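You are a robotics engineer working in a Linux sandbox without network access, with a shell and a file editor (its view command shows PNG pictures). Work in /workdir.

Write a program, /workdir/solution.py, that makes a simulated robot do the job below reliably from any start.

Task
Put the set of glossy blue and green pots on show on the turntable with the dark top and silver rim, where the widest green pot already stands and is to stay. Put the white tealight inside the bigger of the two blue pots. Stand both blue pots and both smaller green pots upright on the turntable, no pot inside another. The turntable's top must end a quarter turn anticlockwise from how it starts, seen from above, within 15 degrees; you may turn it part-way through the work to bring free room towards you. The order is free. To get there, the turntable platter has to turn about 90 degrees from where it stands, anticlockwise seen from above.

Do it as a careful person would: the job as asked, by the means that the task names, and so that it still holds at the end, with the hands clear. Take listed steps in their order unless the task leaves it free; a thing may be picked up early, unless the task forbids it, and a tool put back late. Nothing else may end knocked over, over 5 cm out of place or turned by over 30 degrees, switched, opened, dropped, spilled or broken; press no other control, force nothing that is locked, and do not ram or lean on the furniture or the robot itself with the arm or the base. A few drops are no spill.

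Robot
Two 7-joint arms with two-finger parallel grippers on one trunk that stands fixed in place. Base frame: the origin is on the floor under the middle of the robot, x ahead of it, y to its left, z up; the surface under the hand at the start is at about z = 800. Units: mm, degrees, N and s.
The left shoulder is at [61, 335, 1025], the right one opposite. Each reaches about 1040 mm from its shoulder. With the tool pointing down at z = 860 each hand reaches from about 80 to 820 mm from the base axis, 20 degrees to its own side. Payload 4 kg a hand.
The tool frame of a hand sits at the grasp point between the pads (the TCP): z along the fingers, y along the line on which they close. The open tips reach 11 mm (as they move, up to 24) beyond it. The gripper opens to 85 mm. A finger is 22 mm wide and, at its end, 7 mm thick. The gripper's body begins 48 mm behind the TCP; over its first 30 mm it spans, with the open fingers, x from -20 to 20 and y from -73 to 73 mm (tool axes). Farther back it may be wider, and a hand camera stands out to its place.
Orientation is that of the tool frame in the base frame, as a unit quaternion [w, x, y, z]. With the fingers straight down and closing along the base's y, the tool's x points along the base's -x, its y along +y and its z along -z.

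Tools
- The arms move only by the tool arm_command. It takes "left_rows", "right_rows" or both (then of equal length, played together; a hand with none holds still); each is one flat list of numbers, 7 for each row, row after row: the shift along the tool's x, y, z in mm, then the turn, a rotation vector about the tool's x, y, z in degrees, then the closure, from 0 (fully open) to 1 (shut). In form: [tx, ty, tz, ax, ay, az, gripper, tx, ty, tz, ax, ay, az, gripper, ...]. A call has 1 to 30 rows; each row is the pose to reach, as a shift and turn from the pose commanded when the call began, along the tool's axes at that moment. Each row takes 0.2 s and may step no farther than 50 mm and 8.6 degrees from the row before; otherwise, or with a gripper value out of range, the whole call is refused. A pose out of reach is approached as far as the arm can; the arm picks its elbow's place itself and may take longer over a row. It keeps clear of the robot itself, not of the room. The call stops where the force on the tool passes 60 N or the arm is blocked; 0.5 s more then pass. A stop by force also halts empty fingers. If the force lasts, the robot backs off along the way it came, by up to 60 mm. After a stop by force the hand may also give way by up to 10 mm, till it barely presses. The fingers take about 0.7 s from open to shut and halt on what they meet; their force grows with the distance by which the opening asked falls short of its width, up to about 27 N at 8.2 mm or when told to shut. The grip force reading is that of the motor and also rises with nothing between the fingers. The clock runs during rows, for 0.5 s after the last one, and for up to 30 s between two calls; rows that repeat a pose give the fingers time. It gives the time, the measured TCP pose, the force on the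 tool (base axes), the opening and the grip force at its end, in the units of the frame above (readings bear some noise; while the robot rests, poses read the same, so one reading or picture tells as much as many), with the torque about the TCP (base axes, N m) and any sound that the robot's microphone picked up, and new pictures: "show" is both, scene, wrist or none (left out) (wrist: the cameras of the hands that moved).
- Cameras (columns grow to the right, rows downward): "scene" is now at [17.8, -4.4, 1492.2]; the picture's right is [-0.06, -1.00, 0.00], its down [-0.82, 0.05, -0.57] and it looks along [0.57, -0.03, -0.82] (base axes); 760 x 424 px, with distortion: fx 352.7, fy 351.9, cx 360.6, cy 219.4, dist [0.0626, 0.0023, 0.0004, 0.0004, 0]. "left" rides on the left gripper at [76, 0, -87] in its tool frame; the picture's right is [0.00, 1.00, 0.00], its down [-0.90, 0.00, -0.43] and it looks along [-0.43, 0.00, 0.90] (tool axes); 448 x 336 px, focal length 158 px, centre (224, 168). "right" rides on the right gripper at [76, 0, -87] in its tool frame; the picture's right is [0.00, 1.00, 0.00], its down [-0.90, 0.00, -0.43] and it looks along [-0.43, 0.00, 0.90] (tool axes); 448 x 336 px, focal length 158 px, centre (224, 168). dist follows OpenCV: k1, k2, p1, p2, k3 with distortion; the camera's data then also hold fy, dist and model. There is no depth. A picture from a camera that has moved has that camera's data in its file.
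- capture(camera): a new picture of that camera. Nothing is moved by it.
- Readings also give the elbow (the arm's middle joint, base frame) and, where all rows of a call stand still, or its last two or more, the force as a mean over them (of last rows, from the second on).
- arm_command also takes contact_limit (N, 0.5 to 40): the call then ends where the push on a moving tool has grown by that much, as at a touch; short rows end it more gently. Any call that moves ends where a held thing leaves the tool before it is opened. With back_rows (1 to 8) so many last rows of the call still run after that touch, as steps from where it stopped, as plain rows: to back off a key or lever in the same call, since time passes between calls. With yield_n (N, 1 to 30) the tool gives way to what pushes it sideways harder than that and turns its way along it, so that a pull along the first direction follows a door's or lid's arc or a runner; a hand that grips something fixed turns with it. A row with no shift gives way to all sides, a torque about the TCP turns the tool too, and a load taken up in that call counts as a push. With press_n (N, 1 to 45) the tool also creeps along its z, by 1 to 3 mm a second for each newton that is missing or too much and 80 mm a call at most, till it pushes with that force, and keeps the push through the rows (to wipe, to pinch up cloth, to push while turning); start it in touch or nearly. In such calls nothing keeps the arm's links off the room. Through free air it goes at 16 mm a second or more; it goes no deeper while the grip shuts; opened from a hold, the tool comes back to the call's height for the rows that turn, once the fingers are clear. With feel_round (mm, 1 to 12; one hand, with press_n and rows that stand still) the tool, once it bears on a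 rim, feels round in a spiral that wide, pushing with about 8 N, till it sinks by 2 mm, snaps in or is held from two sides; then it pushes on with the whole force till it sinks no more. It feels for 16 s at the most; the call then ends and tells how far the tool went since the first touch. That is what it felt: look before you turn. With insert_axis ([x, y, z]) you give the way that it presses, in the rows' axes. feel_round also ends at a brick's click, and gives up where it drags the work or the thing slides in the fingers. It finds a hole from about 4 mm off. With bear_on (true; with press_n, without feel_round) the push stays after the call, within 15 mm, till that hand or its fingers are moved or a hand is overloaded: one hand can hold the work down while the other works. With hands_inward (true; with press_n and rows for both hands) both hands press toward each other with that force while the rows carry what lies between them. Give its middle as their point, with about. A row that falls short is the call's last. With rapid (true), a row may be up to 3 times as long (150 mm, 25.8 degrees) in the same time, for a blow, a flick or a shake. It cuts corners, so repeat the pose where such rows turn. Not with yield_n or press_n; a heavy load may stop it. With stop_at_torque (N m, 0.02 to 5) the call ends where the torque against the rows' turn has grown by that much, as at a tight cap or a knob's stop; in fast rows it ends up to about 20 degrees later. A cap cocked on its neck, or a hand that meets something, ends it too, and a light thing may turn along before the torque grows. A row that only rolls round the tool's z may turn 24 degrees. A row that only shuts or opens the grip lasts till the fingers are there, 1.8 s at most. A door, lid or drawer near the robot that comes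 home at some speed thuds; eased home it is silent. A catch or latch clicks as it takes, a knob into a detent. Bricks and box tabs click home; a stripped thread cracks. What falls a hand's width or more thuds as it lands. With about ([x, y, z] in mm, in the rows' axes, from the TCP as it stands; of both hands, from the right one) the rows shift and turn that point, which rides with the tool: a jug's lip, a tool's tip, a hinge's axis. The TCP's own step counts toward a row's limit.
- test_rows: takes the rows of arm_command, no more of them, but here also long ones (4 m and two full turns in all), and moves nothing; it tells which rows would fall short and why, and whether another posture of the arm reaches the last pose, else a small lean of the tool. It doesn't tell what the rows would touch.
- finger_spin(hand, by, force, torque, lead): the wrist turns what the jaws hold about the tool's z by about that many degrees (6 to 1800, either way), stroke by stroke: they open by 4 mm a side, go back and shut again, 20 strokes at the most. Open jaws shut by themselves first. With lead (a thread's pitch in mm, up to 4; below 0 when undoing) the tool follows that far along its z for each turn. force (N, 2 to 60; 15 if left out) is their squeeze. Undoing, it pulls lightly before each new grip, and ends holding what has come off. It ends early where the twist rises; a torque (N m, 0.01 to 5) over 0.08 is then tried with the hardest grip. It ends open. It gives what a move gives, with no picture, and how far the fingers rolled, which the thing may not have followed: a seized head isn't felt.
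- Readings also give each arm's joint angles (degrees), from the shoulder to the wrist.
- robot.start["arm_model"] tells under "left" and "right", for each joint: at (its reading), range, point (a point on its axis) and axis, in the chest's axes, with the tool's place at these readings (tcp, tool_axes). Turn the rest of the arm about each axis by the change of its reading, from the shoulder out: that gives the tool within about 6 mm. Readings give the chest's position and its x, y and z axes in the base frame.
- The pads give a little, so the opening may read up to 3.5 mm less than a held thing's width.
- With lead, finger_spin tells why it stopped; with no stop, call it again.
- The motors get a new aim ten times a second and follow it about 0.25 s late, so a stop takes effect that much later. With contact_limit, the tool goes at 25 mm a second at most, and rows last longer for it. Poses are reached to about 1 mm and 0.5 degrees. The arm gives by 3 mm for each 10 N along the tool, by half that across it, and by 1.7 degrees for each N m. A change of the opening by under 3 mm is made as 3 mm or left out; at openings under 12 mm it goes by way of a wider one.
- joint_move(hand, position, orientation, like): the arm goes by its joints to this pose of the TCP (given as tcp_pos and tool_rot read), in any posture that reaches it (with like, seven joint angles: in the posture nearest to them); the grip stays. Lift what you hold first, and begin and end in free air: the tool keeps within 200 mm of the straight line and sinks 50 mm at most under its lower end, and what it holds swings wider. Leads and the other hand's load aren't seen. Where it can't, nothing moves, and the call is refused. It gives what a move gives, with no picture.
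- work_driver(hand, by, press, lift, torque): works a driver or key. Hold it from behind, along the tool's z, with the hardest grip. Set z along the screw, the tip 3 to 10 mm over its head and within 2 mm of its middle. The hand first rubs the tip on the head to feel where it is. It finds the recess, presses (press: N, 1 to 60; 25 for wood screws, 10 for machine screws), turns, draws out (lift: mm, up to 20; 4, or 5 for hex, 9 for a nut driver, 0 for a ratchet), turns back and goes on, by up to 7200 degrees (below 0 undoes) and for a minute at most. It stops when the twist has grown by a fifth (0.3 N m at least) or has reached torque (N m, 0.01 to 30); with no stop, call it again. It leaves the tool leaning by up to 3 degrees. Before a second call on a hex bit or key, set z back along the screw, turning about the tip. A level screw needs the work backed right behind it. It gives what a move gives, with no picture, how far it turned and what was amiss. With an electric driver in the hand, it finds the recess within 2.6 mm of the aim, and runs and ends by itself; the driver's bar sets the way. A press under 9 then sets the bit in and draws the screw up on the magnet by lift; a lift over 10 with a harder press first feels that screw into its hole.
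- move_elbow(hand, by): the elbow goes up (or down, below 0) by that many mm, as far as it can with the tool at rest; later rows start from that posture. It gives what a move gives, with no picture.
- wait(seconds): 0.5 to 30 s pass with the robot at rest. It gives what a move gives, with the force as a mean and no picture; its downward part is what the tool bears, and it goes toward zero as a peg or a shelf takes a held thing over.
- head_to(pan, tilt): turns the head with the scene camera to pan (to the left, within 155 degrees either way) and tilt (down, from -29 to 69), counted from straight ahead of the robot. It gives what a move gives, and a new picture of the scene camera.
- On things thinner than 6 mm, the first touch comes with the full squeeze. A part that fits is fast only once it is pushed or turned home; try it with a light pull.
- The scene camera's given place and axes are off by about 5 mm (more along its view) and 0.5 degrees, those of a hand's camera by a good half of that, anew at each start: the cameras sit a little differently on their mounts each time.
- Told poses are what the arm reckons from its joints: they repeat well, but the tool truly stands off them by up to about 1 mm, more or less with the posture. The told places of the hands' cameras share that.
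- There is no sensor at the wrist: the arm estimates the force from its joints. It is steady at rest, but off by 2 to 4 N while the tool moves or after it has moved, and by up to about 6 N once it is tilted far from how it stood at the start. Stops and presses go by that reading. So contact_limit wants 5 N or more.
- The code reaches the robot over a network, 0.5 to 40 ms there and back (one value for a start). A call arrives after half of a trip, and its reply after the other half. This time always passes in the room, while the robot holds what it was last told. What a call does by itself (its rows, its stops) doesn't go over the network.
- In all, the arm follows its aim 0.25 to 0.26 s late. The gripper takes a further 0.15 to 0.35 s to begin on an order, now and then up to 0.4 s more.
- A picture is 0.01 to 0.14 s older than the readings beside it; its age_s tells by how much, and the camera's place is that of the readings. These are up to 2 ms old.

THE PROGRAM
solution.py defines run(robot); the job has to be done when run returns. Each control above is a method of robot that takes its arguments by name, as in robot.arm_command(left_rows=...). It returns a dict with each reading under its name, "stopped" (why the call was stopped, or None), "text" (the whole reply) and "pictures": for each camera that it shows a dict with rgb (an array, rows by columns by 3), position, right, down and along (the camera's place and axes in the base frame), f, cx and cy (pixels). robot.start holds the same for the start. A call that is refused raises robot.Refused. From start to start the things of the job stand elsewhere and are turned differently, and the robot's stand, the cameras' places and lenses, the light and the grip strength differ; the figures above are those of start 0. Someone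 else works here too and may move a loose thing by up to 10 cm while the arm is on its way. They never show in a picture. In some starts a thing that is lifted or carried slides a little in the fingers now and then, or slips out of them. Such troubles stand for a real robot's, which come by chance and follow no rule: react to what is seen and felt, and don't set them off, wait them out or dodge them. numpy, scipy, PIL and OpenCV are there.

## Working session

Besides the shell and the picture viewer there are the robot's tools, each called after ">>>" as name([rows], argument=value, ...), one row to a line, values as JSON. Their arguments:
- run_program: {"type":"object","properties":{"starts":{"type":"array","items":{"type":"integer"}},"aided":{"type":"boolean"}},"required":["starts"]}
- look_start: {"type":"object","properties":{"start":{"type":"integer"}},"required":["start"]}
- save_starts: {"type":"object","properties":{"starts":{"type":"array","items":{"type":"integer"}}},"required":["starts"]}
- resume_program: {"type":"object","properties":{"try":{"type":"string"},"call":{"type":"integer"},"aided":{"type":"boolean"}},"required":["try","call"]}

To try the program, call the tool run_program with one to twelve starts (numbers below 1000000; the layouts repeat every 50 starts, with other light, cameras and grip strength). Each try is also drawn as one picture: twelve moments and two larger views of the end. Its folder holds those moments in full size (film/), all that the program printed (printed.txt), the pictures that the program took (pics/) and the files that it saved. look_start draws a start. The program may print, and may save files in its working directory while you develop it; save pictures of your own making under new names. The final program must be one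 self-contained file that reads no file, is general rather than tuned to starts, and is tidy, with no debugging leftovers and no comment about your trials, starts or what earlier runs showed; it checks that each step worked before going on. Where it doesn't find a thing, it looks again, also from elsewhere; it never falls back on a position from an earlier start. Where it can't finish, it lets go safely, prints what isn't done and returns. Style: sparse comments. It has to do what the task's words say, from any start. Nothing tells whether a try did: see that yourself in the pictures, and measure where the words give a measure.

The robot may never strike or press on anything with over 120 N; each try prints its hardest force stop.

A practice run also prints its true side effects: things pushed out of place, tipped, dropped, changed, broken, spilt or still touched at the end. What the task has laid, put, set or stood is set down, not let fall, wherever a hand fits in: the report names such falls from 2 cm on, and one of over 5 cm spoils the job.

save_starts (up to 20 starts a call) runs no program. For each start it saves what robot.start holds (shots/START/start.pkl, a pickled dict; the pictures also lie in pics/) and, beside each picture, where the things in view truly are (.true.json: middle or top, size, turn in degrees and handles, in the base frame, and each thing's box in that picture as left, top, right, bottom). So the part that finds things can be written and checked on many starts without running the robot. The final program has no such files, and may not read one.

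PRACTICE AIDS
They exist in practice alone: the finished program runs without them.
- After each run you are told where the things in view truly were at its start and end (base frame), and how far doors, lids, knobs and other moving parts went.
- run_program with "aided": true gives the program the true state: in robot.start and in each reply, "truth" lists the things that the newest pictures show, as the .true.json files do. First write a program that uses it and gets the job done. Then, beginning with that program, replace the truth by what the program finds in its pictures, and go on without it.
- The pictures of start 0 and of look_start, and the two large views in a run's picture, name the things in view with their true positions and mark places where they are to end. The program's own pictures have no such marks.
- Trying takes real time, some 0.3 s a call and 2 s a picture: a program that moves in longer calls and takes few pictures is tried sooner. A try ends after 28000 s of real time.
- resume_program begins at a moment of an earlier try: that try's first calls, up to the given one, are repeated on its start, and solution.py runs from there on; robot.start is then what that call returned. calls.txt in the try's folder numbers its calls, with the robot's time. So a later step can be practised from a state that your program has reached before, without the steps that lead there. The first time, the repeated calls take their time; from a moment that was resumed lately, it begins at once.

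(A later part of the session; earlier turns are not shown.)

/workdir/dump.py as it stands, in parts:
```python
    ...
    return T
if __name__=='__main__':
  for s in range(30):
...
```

```bash
cd /workdir; cat > lib0.py <<'E'
import numpy as np, pickle, cv2
from scipy.spatial.transform import Rotation as Rot

def quat2R(q): return Rot.from_quat([q[1],q[2],q[3],q[0]]).as_matrix()
def R2quat(R):
    x,y,z,w=Rot.from_matrix(R).as_quat(); return [float(w),float(x),float(y),float(z)]
def frame(az,tilt):
    """camera side (tool x) points along az and up; fingers lean towards az"""
    a,t=np.radians(az),np.radians(tilt)
    u=np.array([np.cos(a),np.sin(a),0]); k=np.array([0,0,1.])
    z=np.sin(t)*u-np.cos(t)*k; x=np.cos(t)*u+np.sin(t)*k
    return np.column_stack([x,np.cross(z,x),z])
class Bot:
    def __init__(s,robot):
        s.r=robot; s.last=robot.start; s.grip={'left':0.,'right':0.}; s.shots=[]
    def pose(s,h): return np.array(s.last[h+'_tcp_pos'],float),quat2R(s.last[h+'_tool_rot'])
    def path(s,h,poses,grip=None,**kw):
        if grip is not None: s.grip[h]=grip
        for i in range(0,len(poses),30):
            p0,R0=s.pose(h); rows=[]
            for p,R in poses[i:i+30]:
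                rows+=list(R0.T@(p-p0))+list(Rot.from_matrix(R0.T@R).as_rotvec(degrees=True))+[s.grip[h]]
            s.last=s.r.arm_command(**{h+'_rows':[float(v) for v in rows]},**kw)
            if s.last['stopped']: print('STOP',s.last['stopped']); break
        return s.last
    def move(s,h,p,R=None,grip=None,step=40,turn=7.5,**kw):
        p0,R0=s.pose(h); p=np.array(p,float); R=R0 if R is None else R
        rv=Rot.from_matrix(R0.T@R).as_rotvec()
        n=int(max(1,np.ceil(np.linalg.norm(p-p0)/step),np.ceil(np.degrees(np.linalg.norm(rv))/turn)))
        s.path(h,[(p0+(p-p0)*k/n,R0@Rot.from_rotvec(rv*k/n).as_matrix()) for k in range(1,n+1)],grip,**kw)
        q,Q=s.pose(h)
        print(h,'at',q.round(1),'err',(q-p).round(1),round(np.degrees(Rot.from_matrix(Q.T@R).magnitude()),1),'J',np.round(s.last[h+'_joint angles']).astype(int),'F',s.last[h+'_force'],'w',s.last[h+'_gripper_width'],'t',s.last['time_s'])
        return s.last
    def jmove(s,h,p,R,like=None):
        kw={} if like is None else {'like':[float(v) for v in like]}
        s.last=s.r.joint_move(hand=h,position=[float(v) for v in p],orientation=R2quat(R),**kw)
        q,Q=s.pose(h)
        print(h,'J-at',q.round(1),'err',(q-p).round(1),round(np.degrees(Rot.from_matrix(Q.T@R).magnitude()),1),'J',np.round(s.last[h+'_joint angles']).astype(int),'t',s.last['time_s'],s.last['stopped'])
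    def setgrip(s,h,g):
        s.grip[h]=g
        s.last=s.r.arm_command(**{h+'_rows':[0,0,0,0,0,0,g]})
        print(h,'grip',g,s.last[h+'_gripper_width'],s.last[h+'_grasp_force'],s.last[h+'_force'])
    def snap(s,cam,tag=''):
        r=s.r.capture(camera=cam)
        d=dict(r['pictures'][cam]); d['tag']=tag; d['cam']=cam; d['truth']=r.get('truth')
        for h in ('left','right'): d[h+'_pose']=s.pose(h); d[h+'_w']=s.last[h+'_gripper_width']
        s.shots.append(d); return r
    def save(s): pickle.dump(s.shots,open('shots.pkl','wb'))
def things(rep):
    T={}
    tr=rep['truth']
    for t in (tr['things'] if isinstance(tr,dict) else tr):
        n=t['name']
        if n=='small round pot': n='green' if t['size'][0]>60 else 'sblue'
        n={'large round pot':'bblue','slant-mouthed pot':'slant','wide round pot':'wide','turntable platter':'tt','tealight':'tea'}.get(n,n)
        T[n]=t
    return T
E
cat > e1.py <<'E'
def run(robot):
    b=Bot(robot)
    print(str(robot.start['truth'])[:300])
    T=things(robot.start)
    try:
        r=b.snap('scene'); print(r.keys()); print(r['text'])
        r=robot.test_rows(right_rows=[-500,0,150,0,0,0,0]); print(r.keys(), r['text'])
        b.move('left',[400,350,1150])
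        # finger shape: right hand seen from the left hand
        b.move('right',[400,-100,950],frame(-90,0))
        b.jmove('left',[400,90,1010],frame(-90,80))
        for g in (0,0.3,0.55,1.0):
            b.setgrip('right',g); b.snap('left',f'fing{g}'); b.snap('right',f'own{g}')
        b.setgrip('right',0)
        b.move('right',[400,-100,950],frame(180,0)); b.snap('left','side')
        b.move('left',[400,300,1100],frame(-90,45))
        for n in ('bblue','tea','green','slant'):
            c=np.array(T[n]['centre'])
            for az in (180,270,0):
                b.move('right',[c[0],c[1],900],frame(az,0)); b.snap('right',f'{n}{az}')
            b.move('right',[c[0],c[1],900],frame(270,0))
        r=robot.head_to(pan=0,tilt=35); print(r['text'])
    finally: b.save()
E
cat lib0.py e1.py > solution.py
```

```text
(no output)
```

>>> run_program(starts=[0], aided=true)

```text
start 0: the program ran to its end; ended at 55 s after 50 calls; force stops 0; side effects: none; picture: runs/004_start0/film.png
truly, at the start (base frame, mm): tealight middle [299.0, -444.0, 808.0], turned -136.0 degrees; large round pot middle [296.0, -212.0, 827.0], turned -24.0 degrees; top of the turntable top [830.0, 50.0, 925.0], turned -90.0 degrees; small round pot middle [256.0, -99.0, 821.0], turned 11.0 degrees; small round pot middle [354.0, 334.0, 821.0], turned 91.0 degrees; turntable platter middle [830.0, 50.0, 919.0], turned to -0.0 degrees (shut 0.0, open 90.0); slant-mouthed pot middle [258.0, 73.0, 818.0], turned 42.0 degrees; rolling pin middle [485.0, -290.0, 828.0], turned -90.0 degrees; wooden rib middle [530.0, 187.0, 803.0], turned -20.0 degrees; cut-out clay disc middle [580.0, -280.0, 809.0], turned -90.0 degrees; cut-out clay disc middle [600.0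, -260.0, 809.0], turned -90.0 degrees; scrap dish middle [600.0, -280.0, 818.0], turned -90.0 degrees; cut-out clay disc middle [600.0, -300.0, 809.0], turned -90.0 degrees; cut-out clay disc middle [620.0, -280.0, 809.0], turned -90.0 degrees; drill clutch ring middle [613.0, 459.0, 958.0], turned to 320.4 degrees (shut 0.0, open 320.0); cordless drill middle [558.0, 449.0, 893.0], turned 10.0 degrees
truly, at the end (base frame, mm): tealight middle [299.0, -444.0, 808.0], turned -136.0 degrees; large round pot middle [296.0, -212.0, 827.0], turned -24.0 degrees; top of the turntable top [830.0, 50.0, 925.0], turned -90.0 degrees; small round pot middle [256.0, -99.0, 821.0], turned 11.0 degrees; small round pot middle [354.0, 334.0, 821.0], turned 91.0 degrees; turntable platter middle [830.0, 50.0, 919.0], turned to -0.0 degrees (shut 0.0, open 90.0); slant-mouthed pot middle [258.0, 73.0, 818.0], turned 42.0 degrees; cordless drill middle [558.0, 449.0, 893.0], turned 10.0 degrees; wooden rib middle [530.0, 187.0, 803.0], turned -20.0 degrees; drill chuck with its bit middle [650.0, 465.0, 958.0], turned to 0.0 degrees (shut 0.0, open 90.0); rolling pin middle [485.0, -290.0, 828.0], turned -90.0 degrees
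truly, parts that move: turntable platter turns from 0 (shut) to 90 (open) degrees: -0 at the start, -0 to -0 on the way, -0 at the end; drill clutch ring turns from 0 (shut) to 320 (open) degrees: 320.4 at the start, 320.4 to 320.4 on the way, 320.4 at the end; drill chuck with its bit turns from 0 (shut) to 90 (open) degrees: 0 at the start, 0 to 0 on the way, 0 at the end
 294.5 -211.7  899.7] err [-1.5  0.3 -0.3] 56.5 J [ -11   86 -131  130   58  118  175] F [0.0, 0.1, -0.1] w 85.2 t 25.9
right at [ 296.  -211.4  899.6] err [ 0.   0.6 -0.4] 0.2 J [ -20   76 -120  129   59  103  153] F [-0.4, -0.8, -0.2] w 85.2 t 27.5
right at [ 298.8 -444.5  900.1] err [-0.2 -0.5  0.1] 0.3 J [ -74   73 -118  129   59   99  118] F [-0.5, 2.2, 0.5] w 85.2 t 30.6
right at [ 299.  -442.9  899.5] err [ 0.   1.1 -0.5] 19.0 J [ -63   86 -131  130   58  117  175] F [-1.0, -0.7, 1.0] w 85.2 t 33.2
right at [ 298.9 -443.   899.7] err [-0.1  1.  -0.3] 108.6 J [ -63   86 -131  130   58  117  176] F [0.3, 0.4, 0.7] w 85.2 t 33.9
right at [ 297.8 -441.8  899.6] err [-1.2  2.2 -0.4] 18.6 J [ -63   86 -131  130   58  117  175] F [0.4, -0.2, 1.0] w 85.2 t 34.7
right at [254.1 -98.6 898.9] err [-1.9  0.4 -1.1] 0.4 J [ -5  34 -78 123  40  57  84] F [-0.4, 0.5, 0.2] w 85.2 t 37.2
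right at [256.9 -99.3 900.4] err [ 0.9 -0.3  0.4] 0.5 J [ -6  54 -97 123  55  76 155] F [-0.1, 1.2, 1.0] w 85.2 t 40.2
right at [ 253.7 -100.2  899.3] err [-2.3 -1.2 -0.7] 41.8 J [  11   86 -127  124   64  117  175] F [-1.3, 1.0, 0.1] w 85.2 t 42.4
right at [256.  -98.2 900. ] err [0.  0.8 0. ] 0.5 J [   2   74 -114  123   63  100  139] F [0.2, 0.9, -0.1] w 85.2 t 44.3
right at [258.1  72.2 900.8] err [ 0.1 -0.8  0.8] 0.4 J [ 22  62 -88  97  62  85  62] F [-1.1, 0.6, -1.4] w 85.2 t 47.3
right at [258.6  73.2 899.3] err [ 0.6  0.2 -0.7] 0.5 J [  23   72 -101   98   71   98  147] F [0.5, 1.3, -0.6] w 85.2 t 50.4
right at [255.8  72.  899.9] err [-2.2 -1.  -0.1] 54.5 J [  29   86 -119   98   82  117  176] F [0.9, 0.9, 0.3] w 85.2 t 52.4
right at [257.4  73.2 900.3] err [-0.6  0.2  0.3] 0.6 J [  24   74 -102   97   72  100  145] F [-0.4, -0.5, 1.0] w 85.2 t 54.0
time_s: 55.2
left_tcp_pos: [400.3, 299.5, 1099.9]
left_tool_rot: [-0.274, -0.652, 0.653, -0.27]
left_force: [-0.2, -0.1, 1.5]
left_moment: [0.25, -0.18, 0.11]
left_gripper_width: 85.2
left_grasp_force: 0.1
left_joint angles: [-73.0, 24.8, -62.7, 96.7, -22.5, 81.9, 106.1]
left_elbow: [102.0, 495.9, 1408.9]
right_tcp_pos: [257.3, 73.2, 900.1]
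right_tool_rot: [0.001, -0.707, 0.708, -0.003]
right_force: [-0.5, -0.4, 1.0]
right_moment: [-0.04, -0.02, -0.03]
right_gripper_width: 85.2
right_grasp_force: 0.0
right_joint angles: [24.0, 73.6, -102.6, 97.2, 72.0, 100.3, 145.4]
right_elbow: [432.1, -179.1, 1149.9]
chest position: [0.2, -0.0, 1024.9]
chest axes: [[1.0, 0.0, 0.0], [0.0, 1.0, 0.0], [0.0, 0.0, 1.0]]
head pan, tilt: [-0.1, 35.0]
```

```bash
cd /workdir; head -60 runs/004_start0/printed.txt | cut -c1-260; ls runs/004_start0; cat > sheet.py <<'E'
import pickle,cv2,numpy as np,sys
def sheet(ims,cols,out,scale=1,labels=None):
    h=max(i.shape[0] for i in ims); w=max(i.shape[1] for i in ims)
    L=[]
    for k,i in enumerate(ims):
        c=np.zeros((h,w,3),np.uint8); c[:i.shape[0],:i.shape[1]]=i
        if scale!=1: c=cv2.resize(c,None,fx=scale,fy=scale,interpolation=cv2.INTER_CUBIC)
        if labels: cv2.putText(c,str(labels[k]),(3,14),0,0.5,(255,0,0),1)
        L.append(c)
    while len(L)%cols: L.append(np.zeros_like(L[0]))
    cv2.imwrite(out,np.vstack([np.hstack(L[i:i+cols]) for i in range(0,len(L),cols)])[...,::-1])
if __name__=='__main__':
    S=pickle.load(open(sys.argv[1]+'/shots.pkl','rb'))
    idx=eval(sys.argv[2]); 
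    sheet([S[i]['rgb'] for i in idx],int(sys.argv[3]),'v/s.png',float(sys.argv[4]) if len(sys.argv)>4 else 1,[f"{i} {S[i]['tag']}" for i in idx])
E
python3 sheet.py runs/004_start0 "[1,3,5,7,9,6,10,13,16,19,2,8]" 3
```

```text
[{'name': 'tealight', 'centre': [299.0, -444.0, 808.0], 'size': [38.0, 38.0, 17.0], 'yaw': -136.0, 'tilt': 0, 'foot_top_z': [800.0, 817.0]}, {'name': 'large round pot', 'centre': [296.0, -212.0, 827.0], 'size': [74.0, 78.0, 54.0], 'yaw': -24.0, 'tilt': 0, 'foo
dict_keys(['stopped', 'text', 'taken', 'truth', 'pictures'])
taken
dict_keys(['stopped', 'text', 'right hand would fall short', 'truth', 'pictures']) right hand would fall short: row 1 (row 1: joint 4, 6 at its end (1 is at the shoulder); short by 218.0 mm and 0.0 degrees; no clear posture reaches the last pose from here)
left at [ 400.1  349.9 1150. ] err [ 0.1 -0.1  0. ] 0.2 J [-55   9 -61  82   8  93 175] F [-0.8, -0.4, -0.5] w 85.2 t 2.4
right at [400.2 -99.8 950.2] err [0.2 0.2 0.2] 0.3 J [ -10   65 -104  100   62   98  175] F [0.1, -0.7, 0.7] w 85.2 t 5.5
left J-at [ 400.    90.2 1010. ] err [0.  0.2 0. ] 0.2 J [-53  62 -68 124 -49  35 136] t 9.1 None
right grip 0 85.2 0.0 [-0.1, 1.0, 0.2]
right grip 0.3 59.1 0.1 [-0.1, 1.0, 0.3]
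right grip 0.55 38.0 0.2 [-0.2, 1.0, 0.4]
right grip 1.0 0.0 19.9 [-0.1, 1.0, 0.5]
right grip 0 85.2 0.1 [0.0, 1.0, 0.5]
right at [ 400.2 -100.6  949.7] err [ 0.2 -0.6 -0.3] 0.3 J [-13  49 -86 100  50  81  97] F [-0.1, -0.1, -0.3] w 85.2 t 17.9
left at [ 400.3  299.3 1099.9] err [ 0.3 -0.7 -0.1] 0.2 J [-73  25 -63  97 -22  82 106] F [-2.0, -2.6, 1.0] w 85.2 t 19.7
right at [ 295.6 -211.7  899.9] err [-0.4  0.3 -0.1] 0.3 J [-34  46 -97 129  51  68  89] F [0.0, 0.2, 0.2] w 85.2 t 21.2
right at [ 296.1 -211.6  900.4] err [0.1 0.4 0.4] 0.5 J [ -25   67 -112  129   58   92  161] F [-0.3, 0.0, -0.9] w 85.2 t 24.2
right at [ 294.5 -211.7  899.7] err [-1.5  0.3 -0.3] 56.5 J [ -11   86 -131  130   58  118  175] F [0.0, 0.1, -0.1] w 85.2 t 25.9
right at [ 296.  -211.4  899.6] err [ 0.   0.6 -0.4] 0.2 J [ -20   76 -120  129   59  103  153] F [-0.4, -0.8, -0.2] w 85.2 t 27.5
right at [ 298.8 -444.5  900.1] err [-0.2 -0.5  0.1] 0.3 J [ -74   73 -118  129   59   99  118] F [-0.5, 2.2, 0.5] w 85.2 t 30.6
right at [ 299.  -442.9  899.5] err [ 0.   1.1 -0.5] 19.0 J [ -63   86 -131  130   58  117  175] F [-1.0, -0.7, 1.0] w 85.2 t 33.2
right at [ 298.9 -443.   899.7] err [-0.1  1.  -0.3] 108.6 J [ -63   86 -131  130   58  117  176] F [0.3, 0.4, 0.7] w 85.2 t 33.9
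right at [ 297.8 -441.8  899.6] err [-1.2  2.2 -0.4] 18.6 J [ -63   86 -131  130   58  117  175] F [0.4, -0.2, 1.0] w 85.2 t 34.7
right at [254.1 -98.6 898.9] err [-1.9  0.4 -1.1] 0.4 J [ -5  34 -78 123  40  57  84] F [-0.4, 0.5, 0.2] w 85.2 t 37.2
right at [256.9 -99.3 900.4] err [ 0.9 -0.3  0.4] 0.5 J [ -6  54 -97 123  55  76 155] F [-0.1, 1.2, 1.0] w 85.2 t 40.2
right at [ 253.7 -100.2  899.3] err [-2.3 -1.2 -0.7] 41.8 J [  11   86 -127  124   64  117  175] F [-1.3, 1.0, 0.1] w 85.2 t 42.4
right at [256.  -98.2 900. ] err [0.  0.8 0. ] 0.5 J [   2   74 -114  123   63  100  139] F [0.2, 0.9, -0.1] w 85.2 t 44.3
right at [258.1  72.2 900.8] err [ 0.1 -0.8  0.8] 0.4 J [ 22  62 -88  97  62  85  62] F [-1.1, 0.6, -1.4] w 85.2 t 47.3
right at [258.6  73.2 899.3] err [ 0.6  0.2 -0.7] 0.5 J [  23   72 -101   98   71   98  147] F [0.5, 1.3, -0.6] w 85.2 t 50.4
right at [255.8  72.  899.9] err [-2.2 -1.  -0.1] 54.5 J [  29   86 -119   98   82  117  176] F [0.9, 0.9, 0.3] w 85.2 t 52.4
right at [257.4  73.2 900.3] err [-0.6  0.2  0.3] 0.6 J [  24   74 -102   97   72  100  145] F [-0.4, -0.5, 1.0] w 85.2 t 54.0
time_s: 55.2
left_tcp_pos: [400.3, 299.5, 1099.9]
left_tool_rot: [-0.274, -0.652, 0.653, -0.27]
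left_force: [-0.2, -0.1, 1.5]
left_moment: [0.25, -0.18, 0.11]
left_gripper_width: 85.2
left_grasp_force: 0.1
left_joint angles: [-73.0, 24.8, -62.7, 96.7, -22.5, 81.9, 106.1]
left_elbow: [102.0, 495.9, 1408.9]
right_tcp_pos: [257.3, 73.2, 900.1]
right_tool_rot: [0.001, -0.707, 0.708, -0.003]
right_force: [-0.5, -0.4, 1.0]
right_moment: [-0.04, -0.02, -0.03]
right_gripper_width: 85.2
right_grasp_force: 0.0
right_joint angles: [24.0, 73.6, -102.6, 97.2, 72.0, 100.3, 145.4]
right_elbow: [432.1, -179.1, 1149.9]
chest position: [0.2, -0.0, 1024.9]
chest axes: [[1.0, 0.0, 0.0], [0.0, 1.0, 0.0], [0.0, 0.0, 1.0]]
head pan, tilt: [-0.1, 35.0]
calls.txt
film
film.png
pics
printed.txt
shots.pkl
solution.py
```

View /workdir/v/s.png

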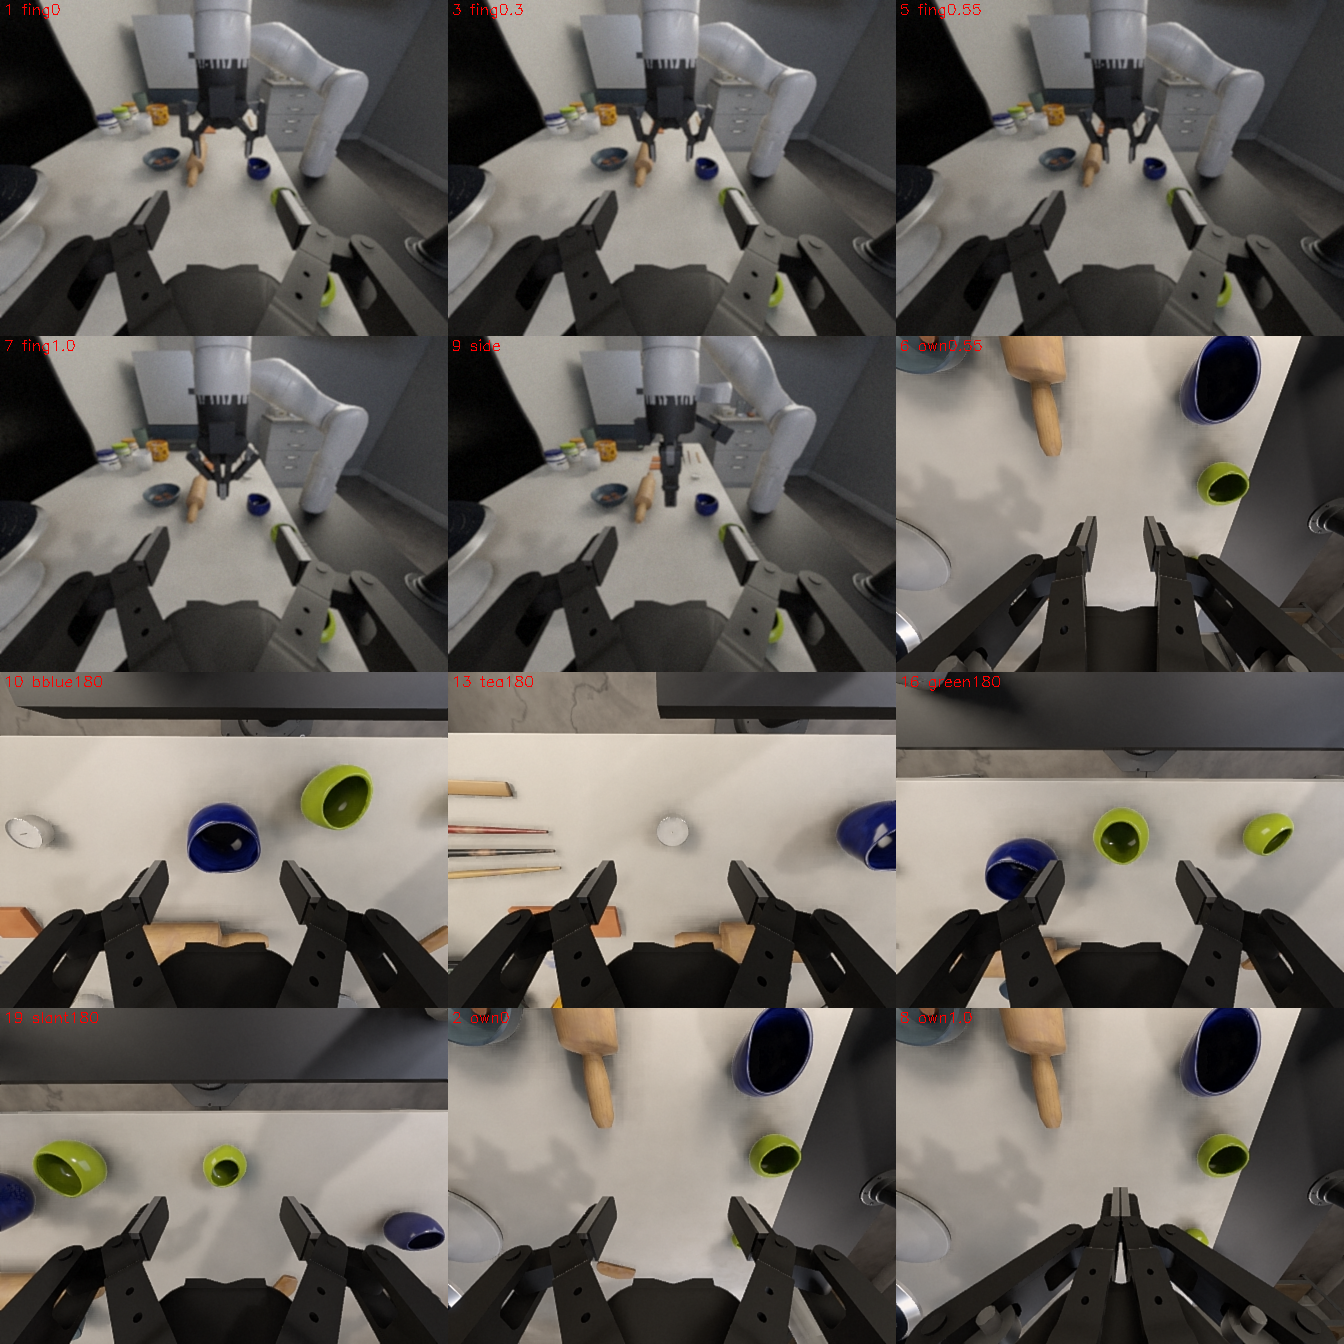

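```bash
cd /workdir; cat > t1.py <<'E'
import pickle,cv2,numpy as np
from sheet import sheet
S=pickle.load(open('runs/004_start0/shots.pkl','rb'))
def proj(c,P):
    d=np.atleast_2d(P)-c['position']; z=d@c['along']
    return np.stack([c['cx']+c['f']*(d@c['right'])/z-.5,c['cy']+c['f']*(d@c['down'])/z-.5],-1)
ims=[]
for i,ax in ((9,0),(1,1),(5,1)):
    s=S[i]; p,R=s['right_pose']; k=2.5
    u,w=np.meshgrid(np.arange(-110,110,1/k),np.arange(-220,40,1/k))
    P=p+u.reshape(-1,1)*R[:,ax]+w.reshape(-1,1)*R[:,2]
    m=proj(s,P).reshape(*u.shape,2).astype(np.float32)
    im=cv2.remap(s['rgb'],m[...,0],m[...,1],cv2.INTER_CUBIC)
    im=(255*(im/255.)**0.6).astype(np.uint8)
    for a in range(-100,101,20):
        cv2.line(im,(int((a+110)*k),0),(int((a+110)*k),im.shape[0]),(255,255,0) if a==0 else (0,160,255),1); cv2.putText(im,str(a),(int((a+110)*k),640),0,.35,(255,0,0))
    for a in range(-200,41,20):
        cv2.line(im,(0,int((a+220)*k)),(im.shape[1],int((a+220)*k)),(255,255,0) if a==0 else (0,160,255),1); cv2.putText(im,str(a),(0,int((a+220)*k)),0,.35,(255,0,0))
    ims.append(im)
sheet(ims,3,'v/s.png')
E
python3 t1.py
```

```text
(no output)
```

View /workdir/v/s.png

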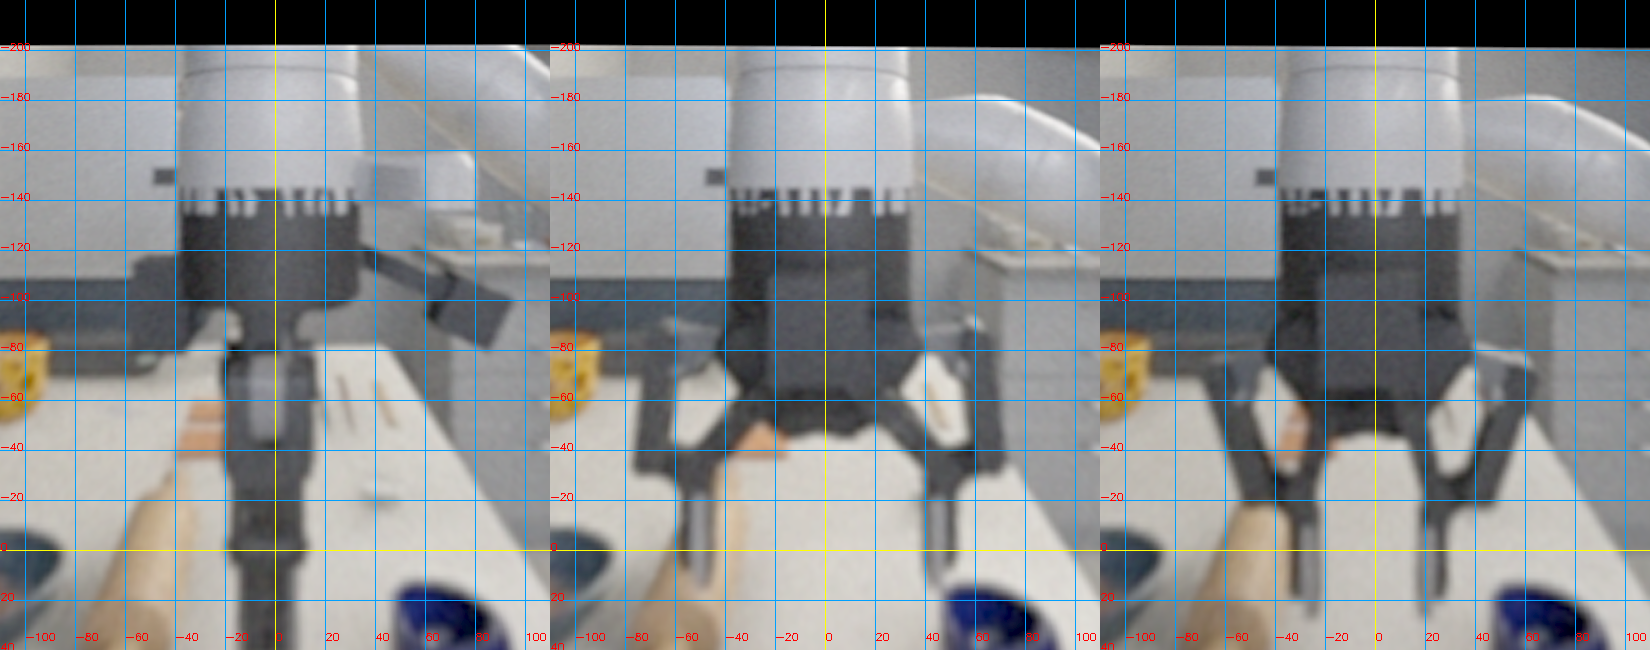

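```bash
cd /workdir; cat > t2.py <<'E'
import pickle,cv2,numpy as np
from sheet import sheet
S=pickle.load(open('runs/004_start0/shots.pkl','rb'))
def proj(c,P):
    d=np.atleast_2d(P)-c['position']; z=d@c['along']
    return np.stack([c['cx']+c['f']*(d@c['right'])/z-.5,c['cy']+c['f']*(d@c['down'])/z-.5],-1)
ims=[]
for i,c in ((10,(296,-212,852)),(11,(296,-212,852)),(12,(296,-212,852)),(13,(299,-444,817)),(16,(256,-99,820)),(19,(258,73,816))):
    s=S[i]; k=5
    u,w=np.meshgrid(np.arange(-50,50,1/k),np.arange(-50,50,1/k))
    P=np.array(c)+u.reshape(-1,1)*[0,-1,0]+w.reshape(-1,1)*[-1,0,0]
    m=proj(s,P).reshape(*u.shape,2).astype(np.float32)
    im=cv2.remap(s['rgb'],m[...,0],m[...,1],cv2.INTER_CUBIC)
    im=(255*(im/255.)**0.7).astype(np.uint8)
    for r in (19,25,30,35):
        cv2.circle(im,(50*k,50*k),r*k,(255,0,0),1)
    ims.append(im)
sheet(ims,3,'v/s.png')
E
python3 t2.py
```

```text
(no output)
```

View /workdir/v/s.png

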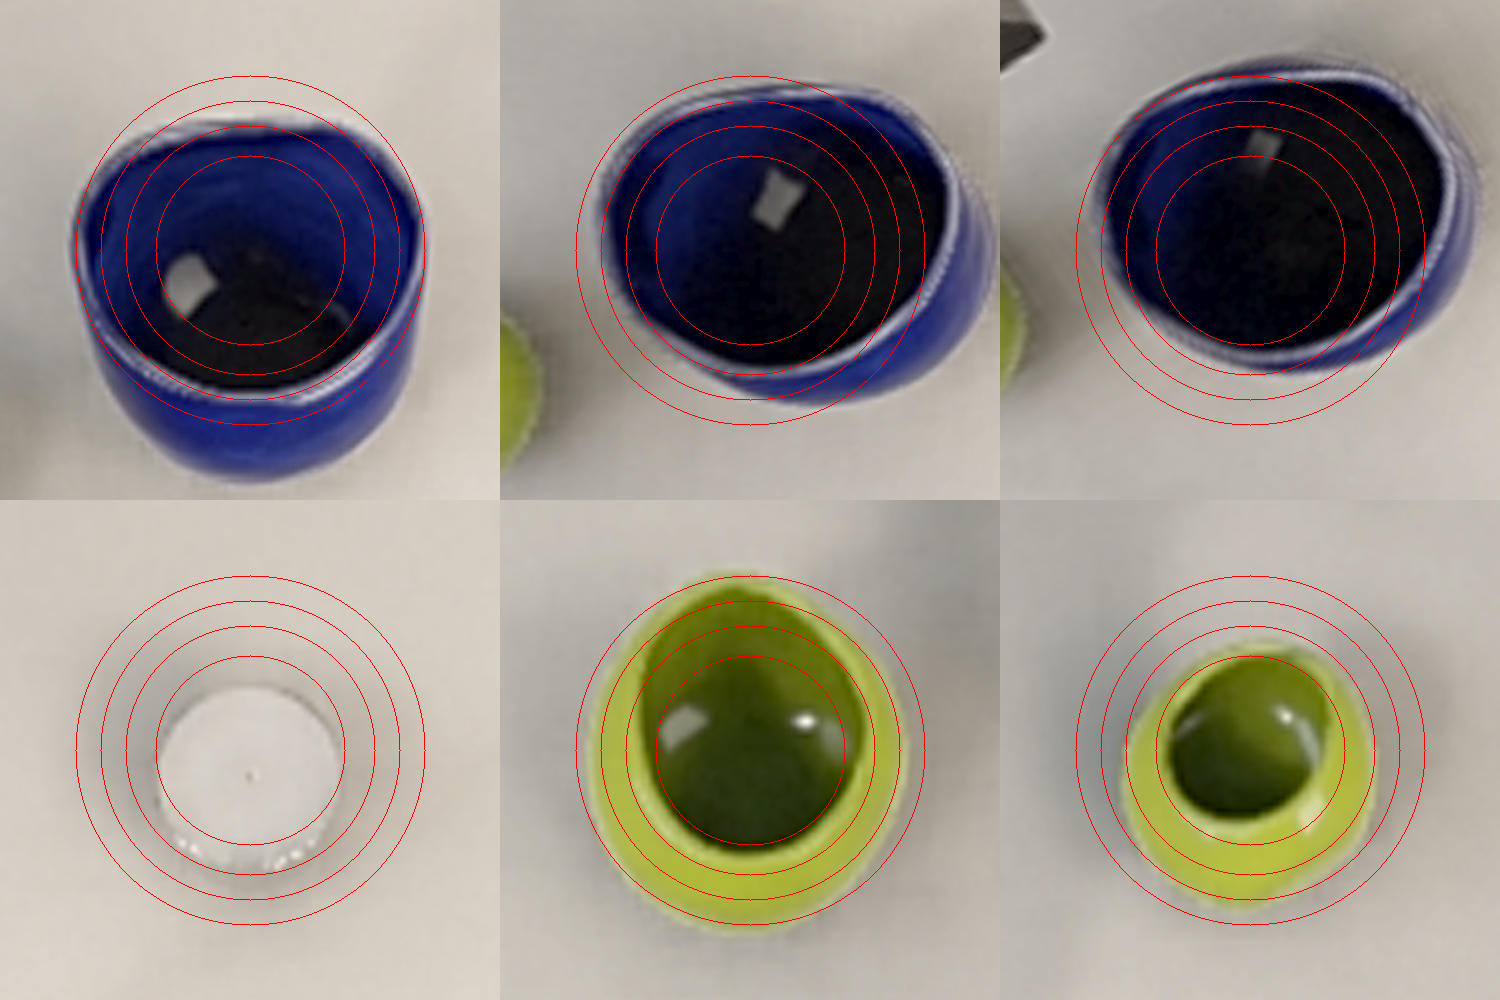

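```bash
cd /workdir; cat > kin0.py <<'E'
def cross(a,b):
    return np.stack([a[...,1]*b[...,2]-a[...,2]*b[...,1],a[...,2]*b[...,0]-a[...,0]*b[...,2],a[...,0]*b[...,1]-a[...,1]*b[...,0]],-1)
class Kin:
    def __init__(s,start,h):
        m=start['arm_model'][h]
        C=np.array(start['chest axes'],float).T; o=np.array(start['chest position'],float)
        s.q0=np.radians(m['at']); s.lim=np.radians(m['range'])
        s.pt=np.array(m['point'])@C.T+o; ax=np.array(m['axis'])@C.T; s.ax=ax/np.linalg.norm(ax,axis=1)[:,None]
        s.tcp=C@m['tcp']+o; s.R0=C@np.array(m['tool_axes']).T
        s.K=[np.cross(np.eye(3),a) for a in s.ax]
    def fk(s,q):
        n=len(q); R=np.tile(np.eye(3),(n,1,1)); t=np.zeros((n,3)); P=[];A=[]
        for j in range(7):
            P.append(R@s.pt[j]+t); A.append(R@s.ax[j])
            d=(q[:,j]-s.q0[j])[:,None,None]; K=s.K[j]
            R=R@(np.eye(3)+np.sin(d)*K+(1-np.cos(d))*(K@K))
            t=P[-1]-R@s.pt[j]
        return R@s.tcp+t,R@s.R0,np.stack(P,1),np.stack(A,1)
    def step(s,q,p,R,relax=1.):
        tp,tR,P,A=s.fk(q)
        J=np.concatenate([cross(A,tp[:,None]-P)/300,A],2).transpose(0,2,1)
        e=np.concatenate([(p-tp)/300,Rot.from_matrix(R@tR.transpose(0,2,1)).as_rotvec()],1)
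        mid=s.lim.mean(1); half=(s.lim[:,1]-s.lim[:,0])/2
        over=np.maximum(np.abs(q-mid)-(half-0.6),0)*np.sign(q-mid)
        up=cross(A,P[:,3:4]-P)[...,2]/400; up[:,3:]=0
        g=relax*(0.5*up-0.7*over)
        Ji=J.transpose(0,2,1)@np.linalg.inv(J@J.transpose(0,2,1)+1e-3*np.eye(6))
        dq=(Ji@(e-(J@g[...,None])[...,0])[...,None])[...,0]+g
        dq*=np.minimum(1,0.35/(np.abs(dq).max(1,keepdims=True)+1e-9))
        return np.clip(q+dq,s.lim[:,0],s.lim[:,1]),np.linalg.norm(e,axis=1)*300
    def glide(s,q,a,b,n=24):
        """a,b: (N,5) x y z az tilt"""
        for k in list(range(1,n+1))+[n]*12:
            w=a+(b-a)*k/n; q,err=s.step(q,w[:,:3],frames(w[:,3],w[:,4]))
        for k in range(4): q,err=s.step(q,w[:,:3],frames(w[:,3],w[:,4]),0)
        return q,err
def frames(az,tilt):
    a,t=np.radians(az),np.radians(tilt); ca,sa,ct,st=np.cos(a),np.sin(a),np.cos(t),np.sin(t)
    x=np.stack([ct*ca,ct*sa,st+0*a],-1); z=np.stack([st*ca,st*sa,-ct+0*a],-1)
    return np.stack([x,cross(z,x),z],-1)
E
cat > t3.py <<'E'
exec(open('lib0.py').read()); exec(open('kin0.py').read())
np.set_printoptions(linewidth=200,suppress=True)
d=pickle.load(open('shots/0/start.pkl','rb'))
K={h:Kin(d,h) for h in ('left','right')}
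print(K['right'].fk(np.radians([[24.0, 73.6, -102.6, 97.2, 72.0, 100.3, 145.4]]))[0])
def solve(h,W):
    k=K[h]; W=np.array(W,float); n=len(W)
    a=np.tile(np.r_[k.tcp,180,0],(n,1)); q=np.tile(k.q0,(n,1))
    mid=W.copy(); mid[:,:3]=[480,300 if h=='left' else -300,1000]
    q,_=k.glide(q,a,mid); q,e=k.glide(q,mid,W)
    return np.degrees(q),e
for h,sg in (('right',-1),('left',1)):
  for tilt in (35,50):
    print(h,tilt)
    azs=np.arange(-120,241,30)
    print('          ',azs)
    for p in ((220,0),(220,150),(220,330),(220,500),(330,0),(330,330),(330,600),(480,-50),(480,300),(330,-200)):
        q,e=solve(h,[[p[0],sg*p[1],820,a,tilt] for a in azs])
        lim=np.degrees(K[h].lim); m=np.minimum(q-lim[:,0],lim[:,1]-q)
        print(p,' '.join('  -- ' if ee>2 else f'{int(mm.min()):3d}j{mm.argmin()+1}' for mm,ee in zip(m,e)))
for p in ((838,-88),(938,-88),(886,-76),(988,-88)):
  for h,sg in (('right',-1),('left',1)):
    az=np.degrees(np.arctan2(p[1]-sg*335,p[0]-61))
    q,e=solve(h,[[p[0],p[1],955,az,t] for t in (25,30,35,40,45,50,55,60,65)])
    print(p,h,[int(a[3]) if ee<2 else None for a,ee in zip(q,e)],q[-1].round())
E
time python3 t3.py
```

```text
[[257.0362547   72.81477172 900.26901997]]
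right 35
           [-120  -90  -60  -30    0   30   60   90  120  150  180  210  240]
(220, 0)  15j7  23j7  28j7  30j7  16j4   --    --    --   12j4  28j4  29j7  24j7  17j7
(220, 150)  22j7  26j7  17j4   4j4   --    --    --    --    2j4  16j4  26j7  23j7  18j7
(220, 330)   8j4   --    --    --    --    --    --    0j4  10j4  16j4  18j4  16j4  10j4
(220, 500)   1j4   --    --    --    --    4j4  17j4  25j7  22j7  17j7  12j7   7j7   3j4
(330, 0)  17j7  26j7  31j7  33j7  19j4   5j4   1j4  12j4  29j4  33j7  28j7  21j7   9j7
(330, 330)  27j4  14j4   --    --    --    --    0j4  15j4  27j7  24j7  19j7  13j7   6j7
(330, 600)  25j4   8j4   --    --    8j4  25j4  30j7  26j7  20j7  10j7   0j7   --    -- 
(480, -50)   --   16j6  38j6  52j7  39j4  28j4  30j4  42j4  52j7  34j6  11j6   --    -- 
(480, 300)  30j7  33j7  25j4  10j4   0j4   5j4  20j4  33j7  30j7  24j7  15j7   2j7   -- 
(330, -200)   --    --   16j6  41j6  58j7  39j4  33j4  38j4  54j4  48j6  22j6   --    -- 
right 50
           [-120  -90  -60  -30    0   30   60   90  120  150  180  210  240]
(220, 0)  13j6  22j6  24j3  24j3  18j4   --    --    --   12j4  26j7  26j7  23j7  14j7
(220, 150)  24j7  27j3  27j3  11j4   --    --    --    --    7j4  24j4  23j7  20j7  16j7
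(220, 330)  19j4   8j4   --    --    --    --    --    8j4  19j4  22j7  20j7  17j7  16j7
(220, 500)   7j4   --    --    --    --    9j4  24j7  23j7  20j7  15j7  11j7   9j7   7j4
(330, 0)   5j6  20j6  24j3  25j3  17j4   --    --    0j7  25j7  29j7  26j6  11j6   4j6
(330, 330)  26j3  22j4   3j4   --    --    --    3j4  21j4  24j7  21j7  17j7  10j7   5j7
(330, 600)  10j1   6j4   --    --    --   24j7  26j7  24j7  17j6   5j7   --    --    -- 
(480, -50)   --    --   26j3  25j3  34j4  13j5  18j4  27j7  40j7  22j6   --    --    -- 
(480, 300)  26j3  24j3  26j4   3j4   --    --   12j7  27j7  27j7  18j6   6j6   --    -- 
(330, -200)   --    --    --   26j3  24j3  28j5  16j5  23j7  38j7  38j6   --    --    -- 
left 35
           [-120  -90  -60  -30    0   30   60   90  120  150  180  210  240]
(220, 0)  12j4   --    --    --    --    --    --    7j7  17j7  24j7  29j7  28j4  12j4
(220, 150)   2j4   --    --    --    --    2j7   7j7  13j7  18j7  23j7  26j7  16j4   2j4
(220, 330)  10j4   0j4   --    --    --    --    --    1j4  10j4  16j4  18j4  16j4  10j4
(220, 500)  22j7  26j7  17j4   --    --    --    --    --    3j4   7j7  12j7  17j7  22j7
(330, 0)  29j4  14j4   2j4   4j4   --    --    --    --    9j7  21j7  28j7  33j7  29j4
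(330, 330)  27j7  15j4   1j4   --    --    --    --    0j7   6j7  13j7  19j7  24j7  27j7
(330, 600)  20j7  26j7  33j7  26j4   --    --    --    --    --    --    0j7  10j7  20j7
(480, -50)  53j7  43j4  30j4   3j5   --    --    --    --    --    --   11j6  34j6  52j7
(480, 300)  30j7  38j7  21j4   --    --    0j7   --    --    --    2j7  15j7  24j7  30j7
(330, -200)  54j4  38j4  32j4   --    --    --    --    --    --    --   22j6  48j6  54j4
left 50
           [-120  -90  -60  -30    0   30   60   90  120  150  180  210  240]
(220, 0)  12j4   --    --    --   18j4   --    --    3j7  14j7  23j7  26j7  26j7  12j4
(220, 150)   7j4   --    --    --    --    8j7   8j7  11j7  16j7  20j7  23j7  24j4   7j4
(220, 330)  19j4   8j4   --    --    --    --    --    8j4  16j7  17j7  20j7  22j7  19j4
(220, 500)  20j7  23j7   --    --    --    --    --    --    7j4   9j7  11j7  15j7  20j7
(330, 0)  25j7   9j4   --    --   17j4   --    --    --    4j6  11j6  26j6  29j7  25j7
(330, 330)  24j7  21j4   --    --    --    --    2j4   4j7   5j7  10j7  17j7  21j7  24j7
(330, 600)  17j6  25j7   --    --    --    --    --    --    --    --    --    5j7  17j6
(480, -50)  40j7  30j7   --    5j5  30j5   --    --    --    --    --    --   22j6  40j7
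(480, 300)  27j7  28j7   --    --    --    2j4   --    --    --    --    6j6  18j6  27j7
(330, -200)  38j7  29j4   --   23j7  19j5   --    --    --    --    --    --   38j6  38j7
(838, -88) right [26, 41, 51, 60, 66, 73, 79, 83, 87] [  34.   50.   29.   88. -151.   25.  135.]
(838, -88) left [None, None, None, None, None, None, None, None, None] [ 28.  55.  -1.  70. 175.  10. 175.]
(938, -88) right [None, None, None, 12, 30, 41, 50, 56, 62] [  20.   59.   10.   62. -140.    7.  133.]
(938, -88) left [None, None, None, None, None, None, None, None, None] [ 25.  69.  -1.  39. 175.  -8. 175.]
(886, -76) right [None, None, 30, 42, 51, 58, 65, 71, 75] [  28.   54.   22.   76. -146.   17.  132.]
(886, -76) left [None, None, None, None, None, None, None, None, None] [ 26.  60.  -1.  59. 175.   4. 175.]
(988, -88) right [None, None, None, None, None, None, 27, 37, 44] [  11.   67.  -11.   44. -130.   -6.  139.]
(988, -88) left [None, None, None, None, None, None, None, None, None] [ 23.  86.  39.   2. 143. -32. 175.]
real	0m1.790s
user	0m1.785s
sys	0m0.084s
```

```bash
cd /workdir; cat >> kin0.py <<'E'
def unit(v): return v/np.linalg.norm(v,axis=-1,keepdims=True)
def about(a,u,v):
    return np.arctan2((cross(u,v)*a).sum(-1),(u*v).sum(-1)-(u*a).sum(-1)*(v*a).sum(-1))
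def posture(s,p,R,swivel,flip):
    S=s.pt[1]; l1=np.linalg.norm(s.pt[3]-S); l2=np.linalg.norm(s.pt[5]-s.pt[3]); l3=np.linalg.norm(s.tcp-s.pt[5])
    W=p-l3*R[...,2]; d=np.linalg.norm(W-S,axis=1,keepdims=True); u=(W-S)/d
    up=unit([0,0,1]-u*u[:,2:]); c=np.clip((l1**2+d**2-l2**2)/(2*l1*d),-1,1); sw=np.radians(swivel)[:,None]
    E=S+l1*(c*u+np.sqrt(1-c*c)*(np.cos(sw)*up+np.sin(sw)*cross(u,up)))
    dirs=[np.tile([0,0,1.],(len(p),1)),unit(E-S),unit(W-E),R[...,2]]
    q=np.zeros((len(p),7))
    for k in range(3):
        j=2*k; sign=flip if k==2 else 1
        q[:,j+1]=sign*np.pi/2
        tp,tR,P,A=s.fk(q)
        now=tR[...,2]
        q[:,j]=about(A[:,j],now,dirs[k+1])
        q[:,j+1]=sign*np.arccos(np.clip((dirs[k]*dirs[k+1]).sum(1),-1,1))
    tp,tR,P,A=s.fk(q); q[:,6]=about(A[:,6],tR[...,0],R[...,0])
    for _ in range(4): q,e=s.step(q,p,R,0)
    return q,e
Kin.posture=posture
E
cat > t4.py <<'E'
exec(open('lib0.py').read()); exec(open('kin0.py').read())
np.set_printoptions(linewidth=200,suppress=True)
d=pickle.load(open('shots/0/start.pkl','rb'))
K={h:Kin(d,h) for h in ('left','right')}
def sim(k,q,pts):
    q=np.radians([q]); 
    for a,b in zip(pts[:-1],pts[1:]):
        a=np.array([a],float);b=np.array([b],float)
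        for t in list(np.linspace(0,1,30))+[1]*3:
            w=a+(b-a)*t; q,e=k.step(q,w[:,:3],frames(w[:,3],w[:,4]),0)
        print(b[0],np.degrees(q[0]).round(),e.round(1))
k=K['right']
sim(k,np.degrees(k.q0),[[410,-208,1142,180,0],[400,-100,950,270,0],[400,-100,950,180,0],[296,-212,900,180,0],[296,-212,900,270,0]])
print('real: [-10 65 -104 100 62 98 175] [-13 49 -86 100 50 81 97] [-34 46 -97 129 51 68 89] [-25 67 -112 129 58 92 161]')
sim(K['left'],np.degrees(K['left'].q0),[[439,137,1128,180,0],[400,350,1150,180,0]]); print('real [-55   9 -61  82   8  93 175]')
for h,p,az,t in (('right',(838,-38,955),20,45),('left',(838,-38,955),-25,45),('right',(296,-212,900),150,45),('right',(296,-212,900),120,45),('left',(296,-212,900),-66,45),('right',(354,334,900),66,45)):
    sw=np.array([-40,0,40]*2); fl=np.array([1]*3+[-1]*3)
    q,e=K[h].posture(np.tile(p,(6,1))*1.,frames(np.full(6,az),np.full(6,t)),sw,fl)
    print(h,p,az); print(np.c_[np.degrees(q).round(),e.round(1),K[h].fk(q)[2][:,3].round()])
E
time python3 t4.py
```

```text
[ 400. -100.  950.  270.    0.] [-12.  57. -95. 100.  56.  89. 175.] [36.5]
[ 400. -100.  950.  180.    0.] [-12.  43. -79. 100.  44.  75. 103.] [0.]
[ 296. -212.  900.  180.    0.] [-35.  38. -90. 129.  45.  60.  99.] [0.]
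[ 296. -212.  900.  270.    0.] [ -29.   60. -107.  129.   56.   83.  167.] [0.]
real: [-10 65 -104 100 62 98 175] [-13 49 -86 100 50 81 97] [-34 46 -97 129 51 68 89] [-25 67 -112 129 58 92 161]
[ 400.  350. 1150.  180.    0.] [-20.   4. -18.  83.   1.  93. 175.] [37.]
real [-55   9 -61  82   8  93 175]
right (838, -38, 955) 20
[[  41.    56.    48.    64.   -67.    36.    39.     0.   329.  -106.  1258. ]
 [  20.    50.    -0.    63.     2.    22.    -2.     0.   364.  -222.  1296. ]
 [   2.    58.   -47.    62.    69.    36.   -41.     0.   415.  -327.  1251. ]
 [  41.    56.    48.    64.   113.   -36.  -141.     0.   329.  -105.  1258. ]
 [  20.    50.    -2.    63.  -175.   -22.   175.     2.9  365.  -226.  1295. ]
 [   2.    58.   -47.    62.  -111.   -36.   139.     0.   415.  -327.  1251. ]]
left (838, -38, 955) -25
[[  10.   61.  -46.   52.   63.   38.  -33.    0.  424.  276. 1230.]
 [  25.   54.   -0.   53.    1.   27.   -1.    0.  372.  190. 1270.]
 [  42.   59.   46.   55.  -61.   38.   32.    0.  334.   91. 1237.]
 [  10.   61.  -46.   52. -117.  -38.  147.    0.  424.  276. 1230.]
 [  24.   55.   -3.   53. -174.  -27.  175.    7.  375.  195. 1269.]
 [  42.   59.   46.   54.  119.  -38. -148.    0.  334.   91. 1237.]]
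right (296, -212, 900) 150
[[  38.   46.   58.  110.  -39.   97. -167.    0.  309. -146. 1311.]
 [   1.   35.    0.  109.  -22.   78.  162.    0.  299. -331. 1372.]
 [ -34.   49.  -56.  108.    6.   72.  125.    0.  318. -514. 1303.]
 [  38.   47.   58.  110.  141.  -97.   13.    0.  309. -146. 1310.]
 [   1.   34.    0.  109.  158.  -78.  -18.    0.  299. -330. 1372.]
 [ -34.   49.  -56.  108. -174.  -72.  -55.    0.  318. -513. 1303.]]
right (296, -212, 900) 120
[[  31.    43.    64.   124.   -49.    93.  -174.     0.   313.  -188.  1331. ]
 [ -12.    29.     0.   123.   -35.    67.   157.     0.   256.  -376.  1394. ]
 [ -52.    46.   -61.   121.    -2.    53.   115.     0.   236.  -571.  1322. ]
 [  31.    43.    64.   124.   131.   -93.     5.     0.   313.  -188.  1330. ]
 [ -12.    29.     0.   123.   145.   -67.   -23.     0.   256.  -375.  1394. ]
 [ -52.    45.   -59.   121.   175.   -54.   -63.    11.5  235.  -564.  1328. ]]
left (296, -212, 900) -66
[[  27.    47.   -60.   118.   120.    40.  -102.     0.   334.   197.  1316. ]
 [  65.    30.    -2.   119.   175.    14.  -175.     0.8  153.   140.  1389. ]
 [ 108.    44.    62.   121.  -118.    38.   102.     0.   -22.    47.  1326. ]
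 [  27.    47.   -60.   118.   -60.   -40.    78.     0.   335.   197.  1315. ]
 [  66.    30.    -1.   119.    -3.   -14.     3.     0.   151.   139.  1389. ]
 [ 108.    44.    62.   120.    62.   -38.   -78.     0.   -22.    47.  1326. ]]
right (354, 334, 900) 66
[[  96.    51.    53.    93.  -100.    32.    77.     0.    32.     1.  1283. ]
 [  66.    42.    -0.    92.     5.     1.    -5.     0.   180.   -75.  1338. ]
 [  38.    54.   -52.    91.   101.    32.   -77.     0.   333.  -130.  1276. ]
 [  96.    51.    53.    93.    81.   -32.  -104.     0.    32.     1.  1283. ]
 [  66.    42.     0.    92.  -175.    -1.   175.     0.1  179.   -75.  1338. ]
 [  38.    54.   -52.    91.   -79.   -32.   103.     0.   333.  -130.  1276. ]]
real	0m0.500s
user	0m0.526s
sys	0m0.072s
```

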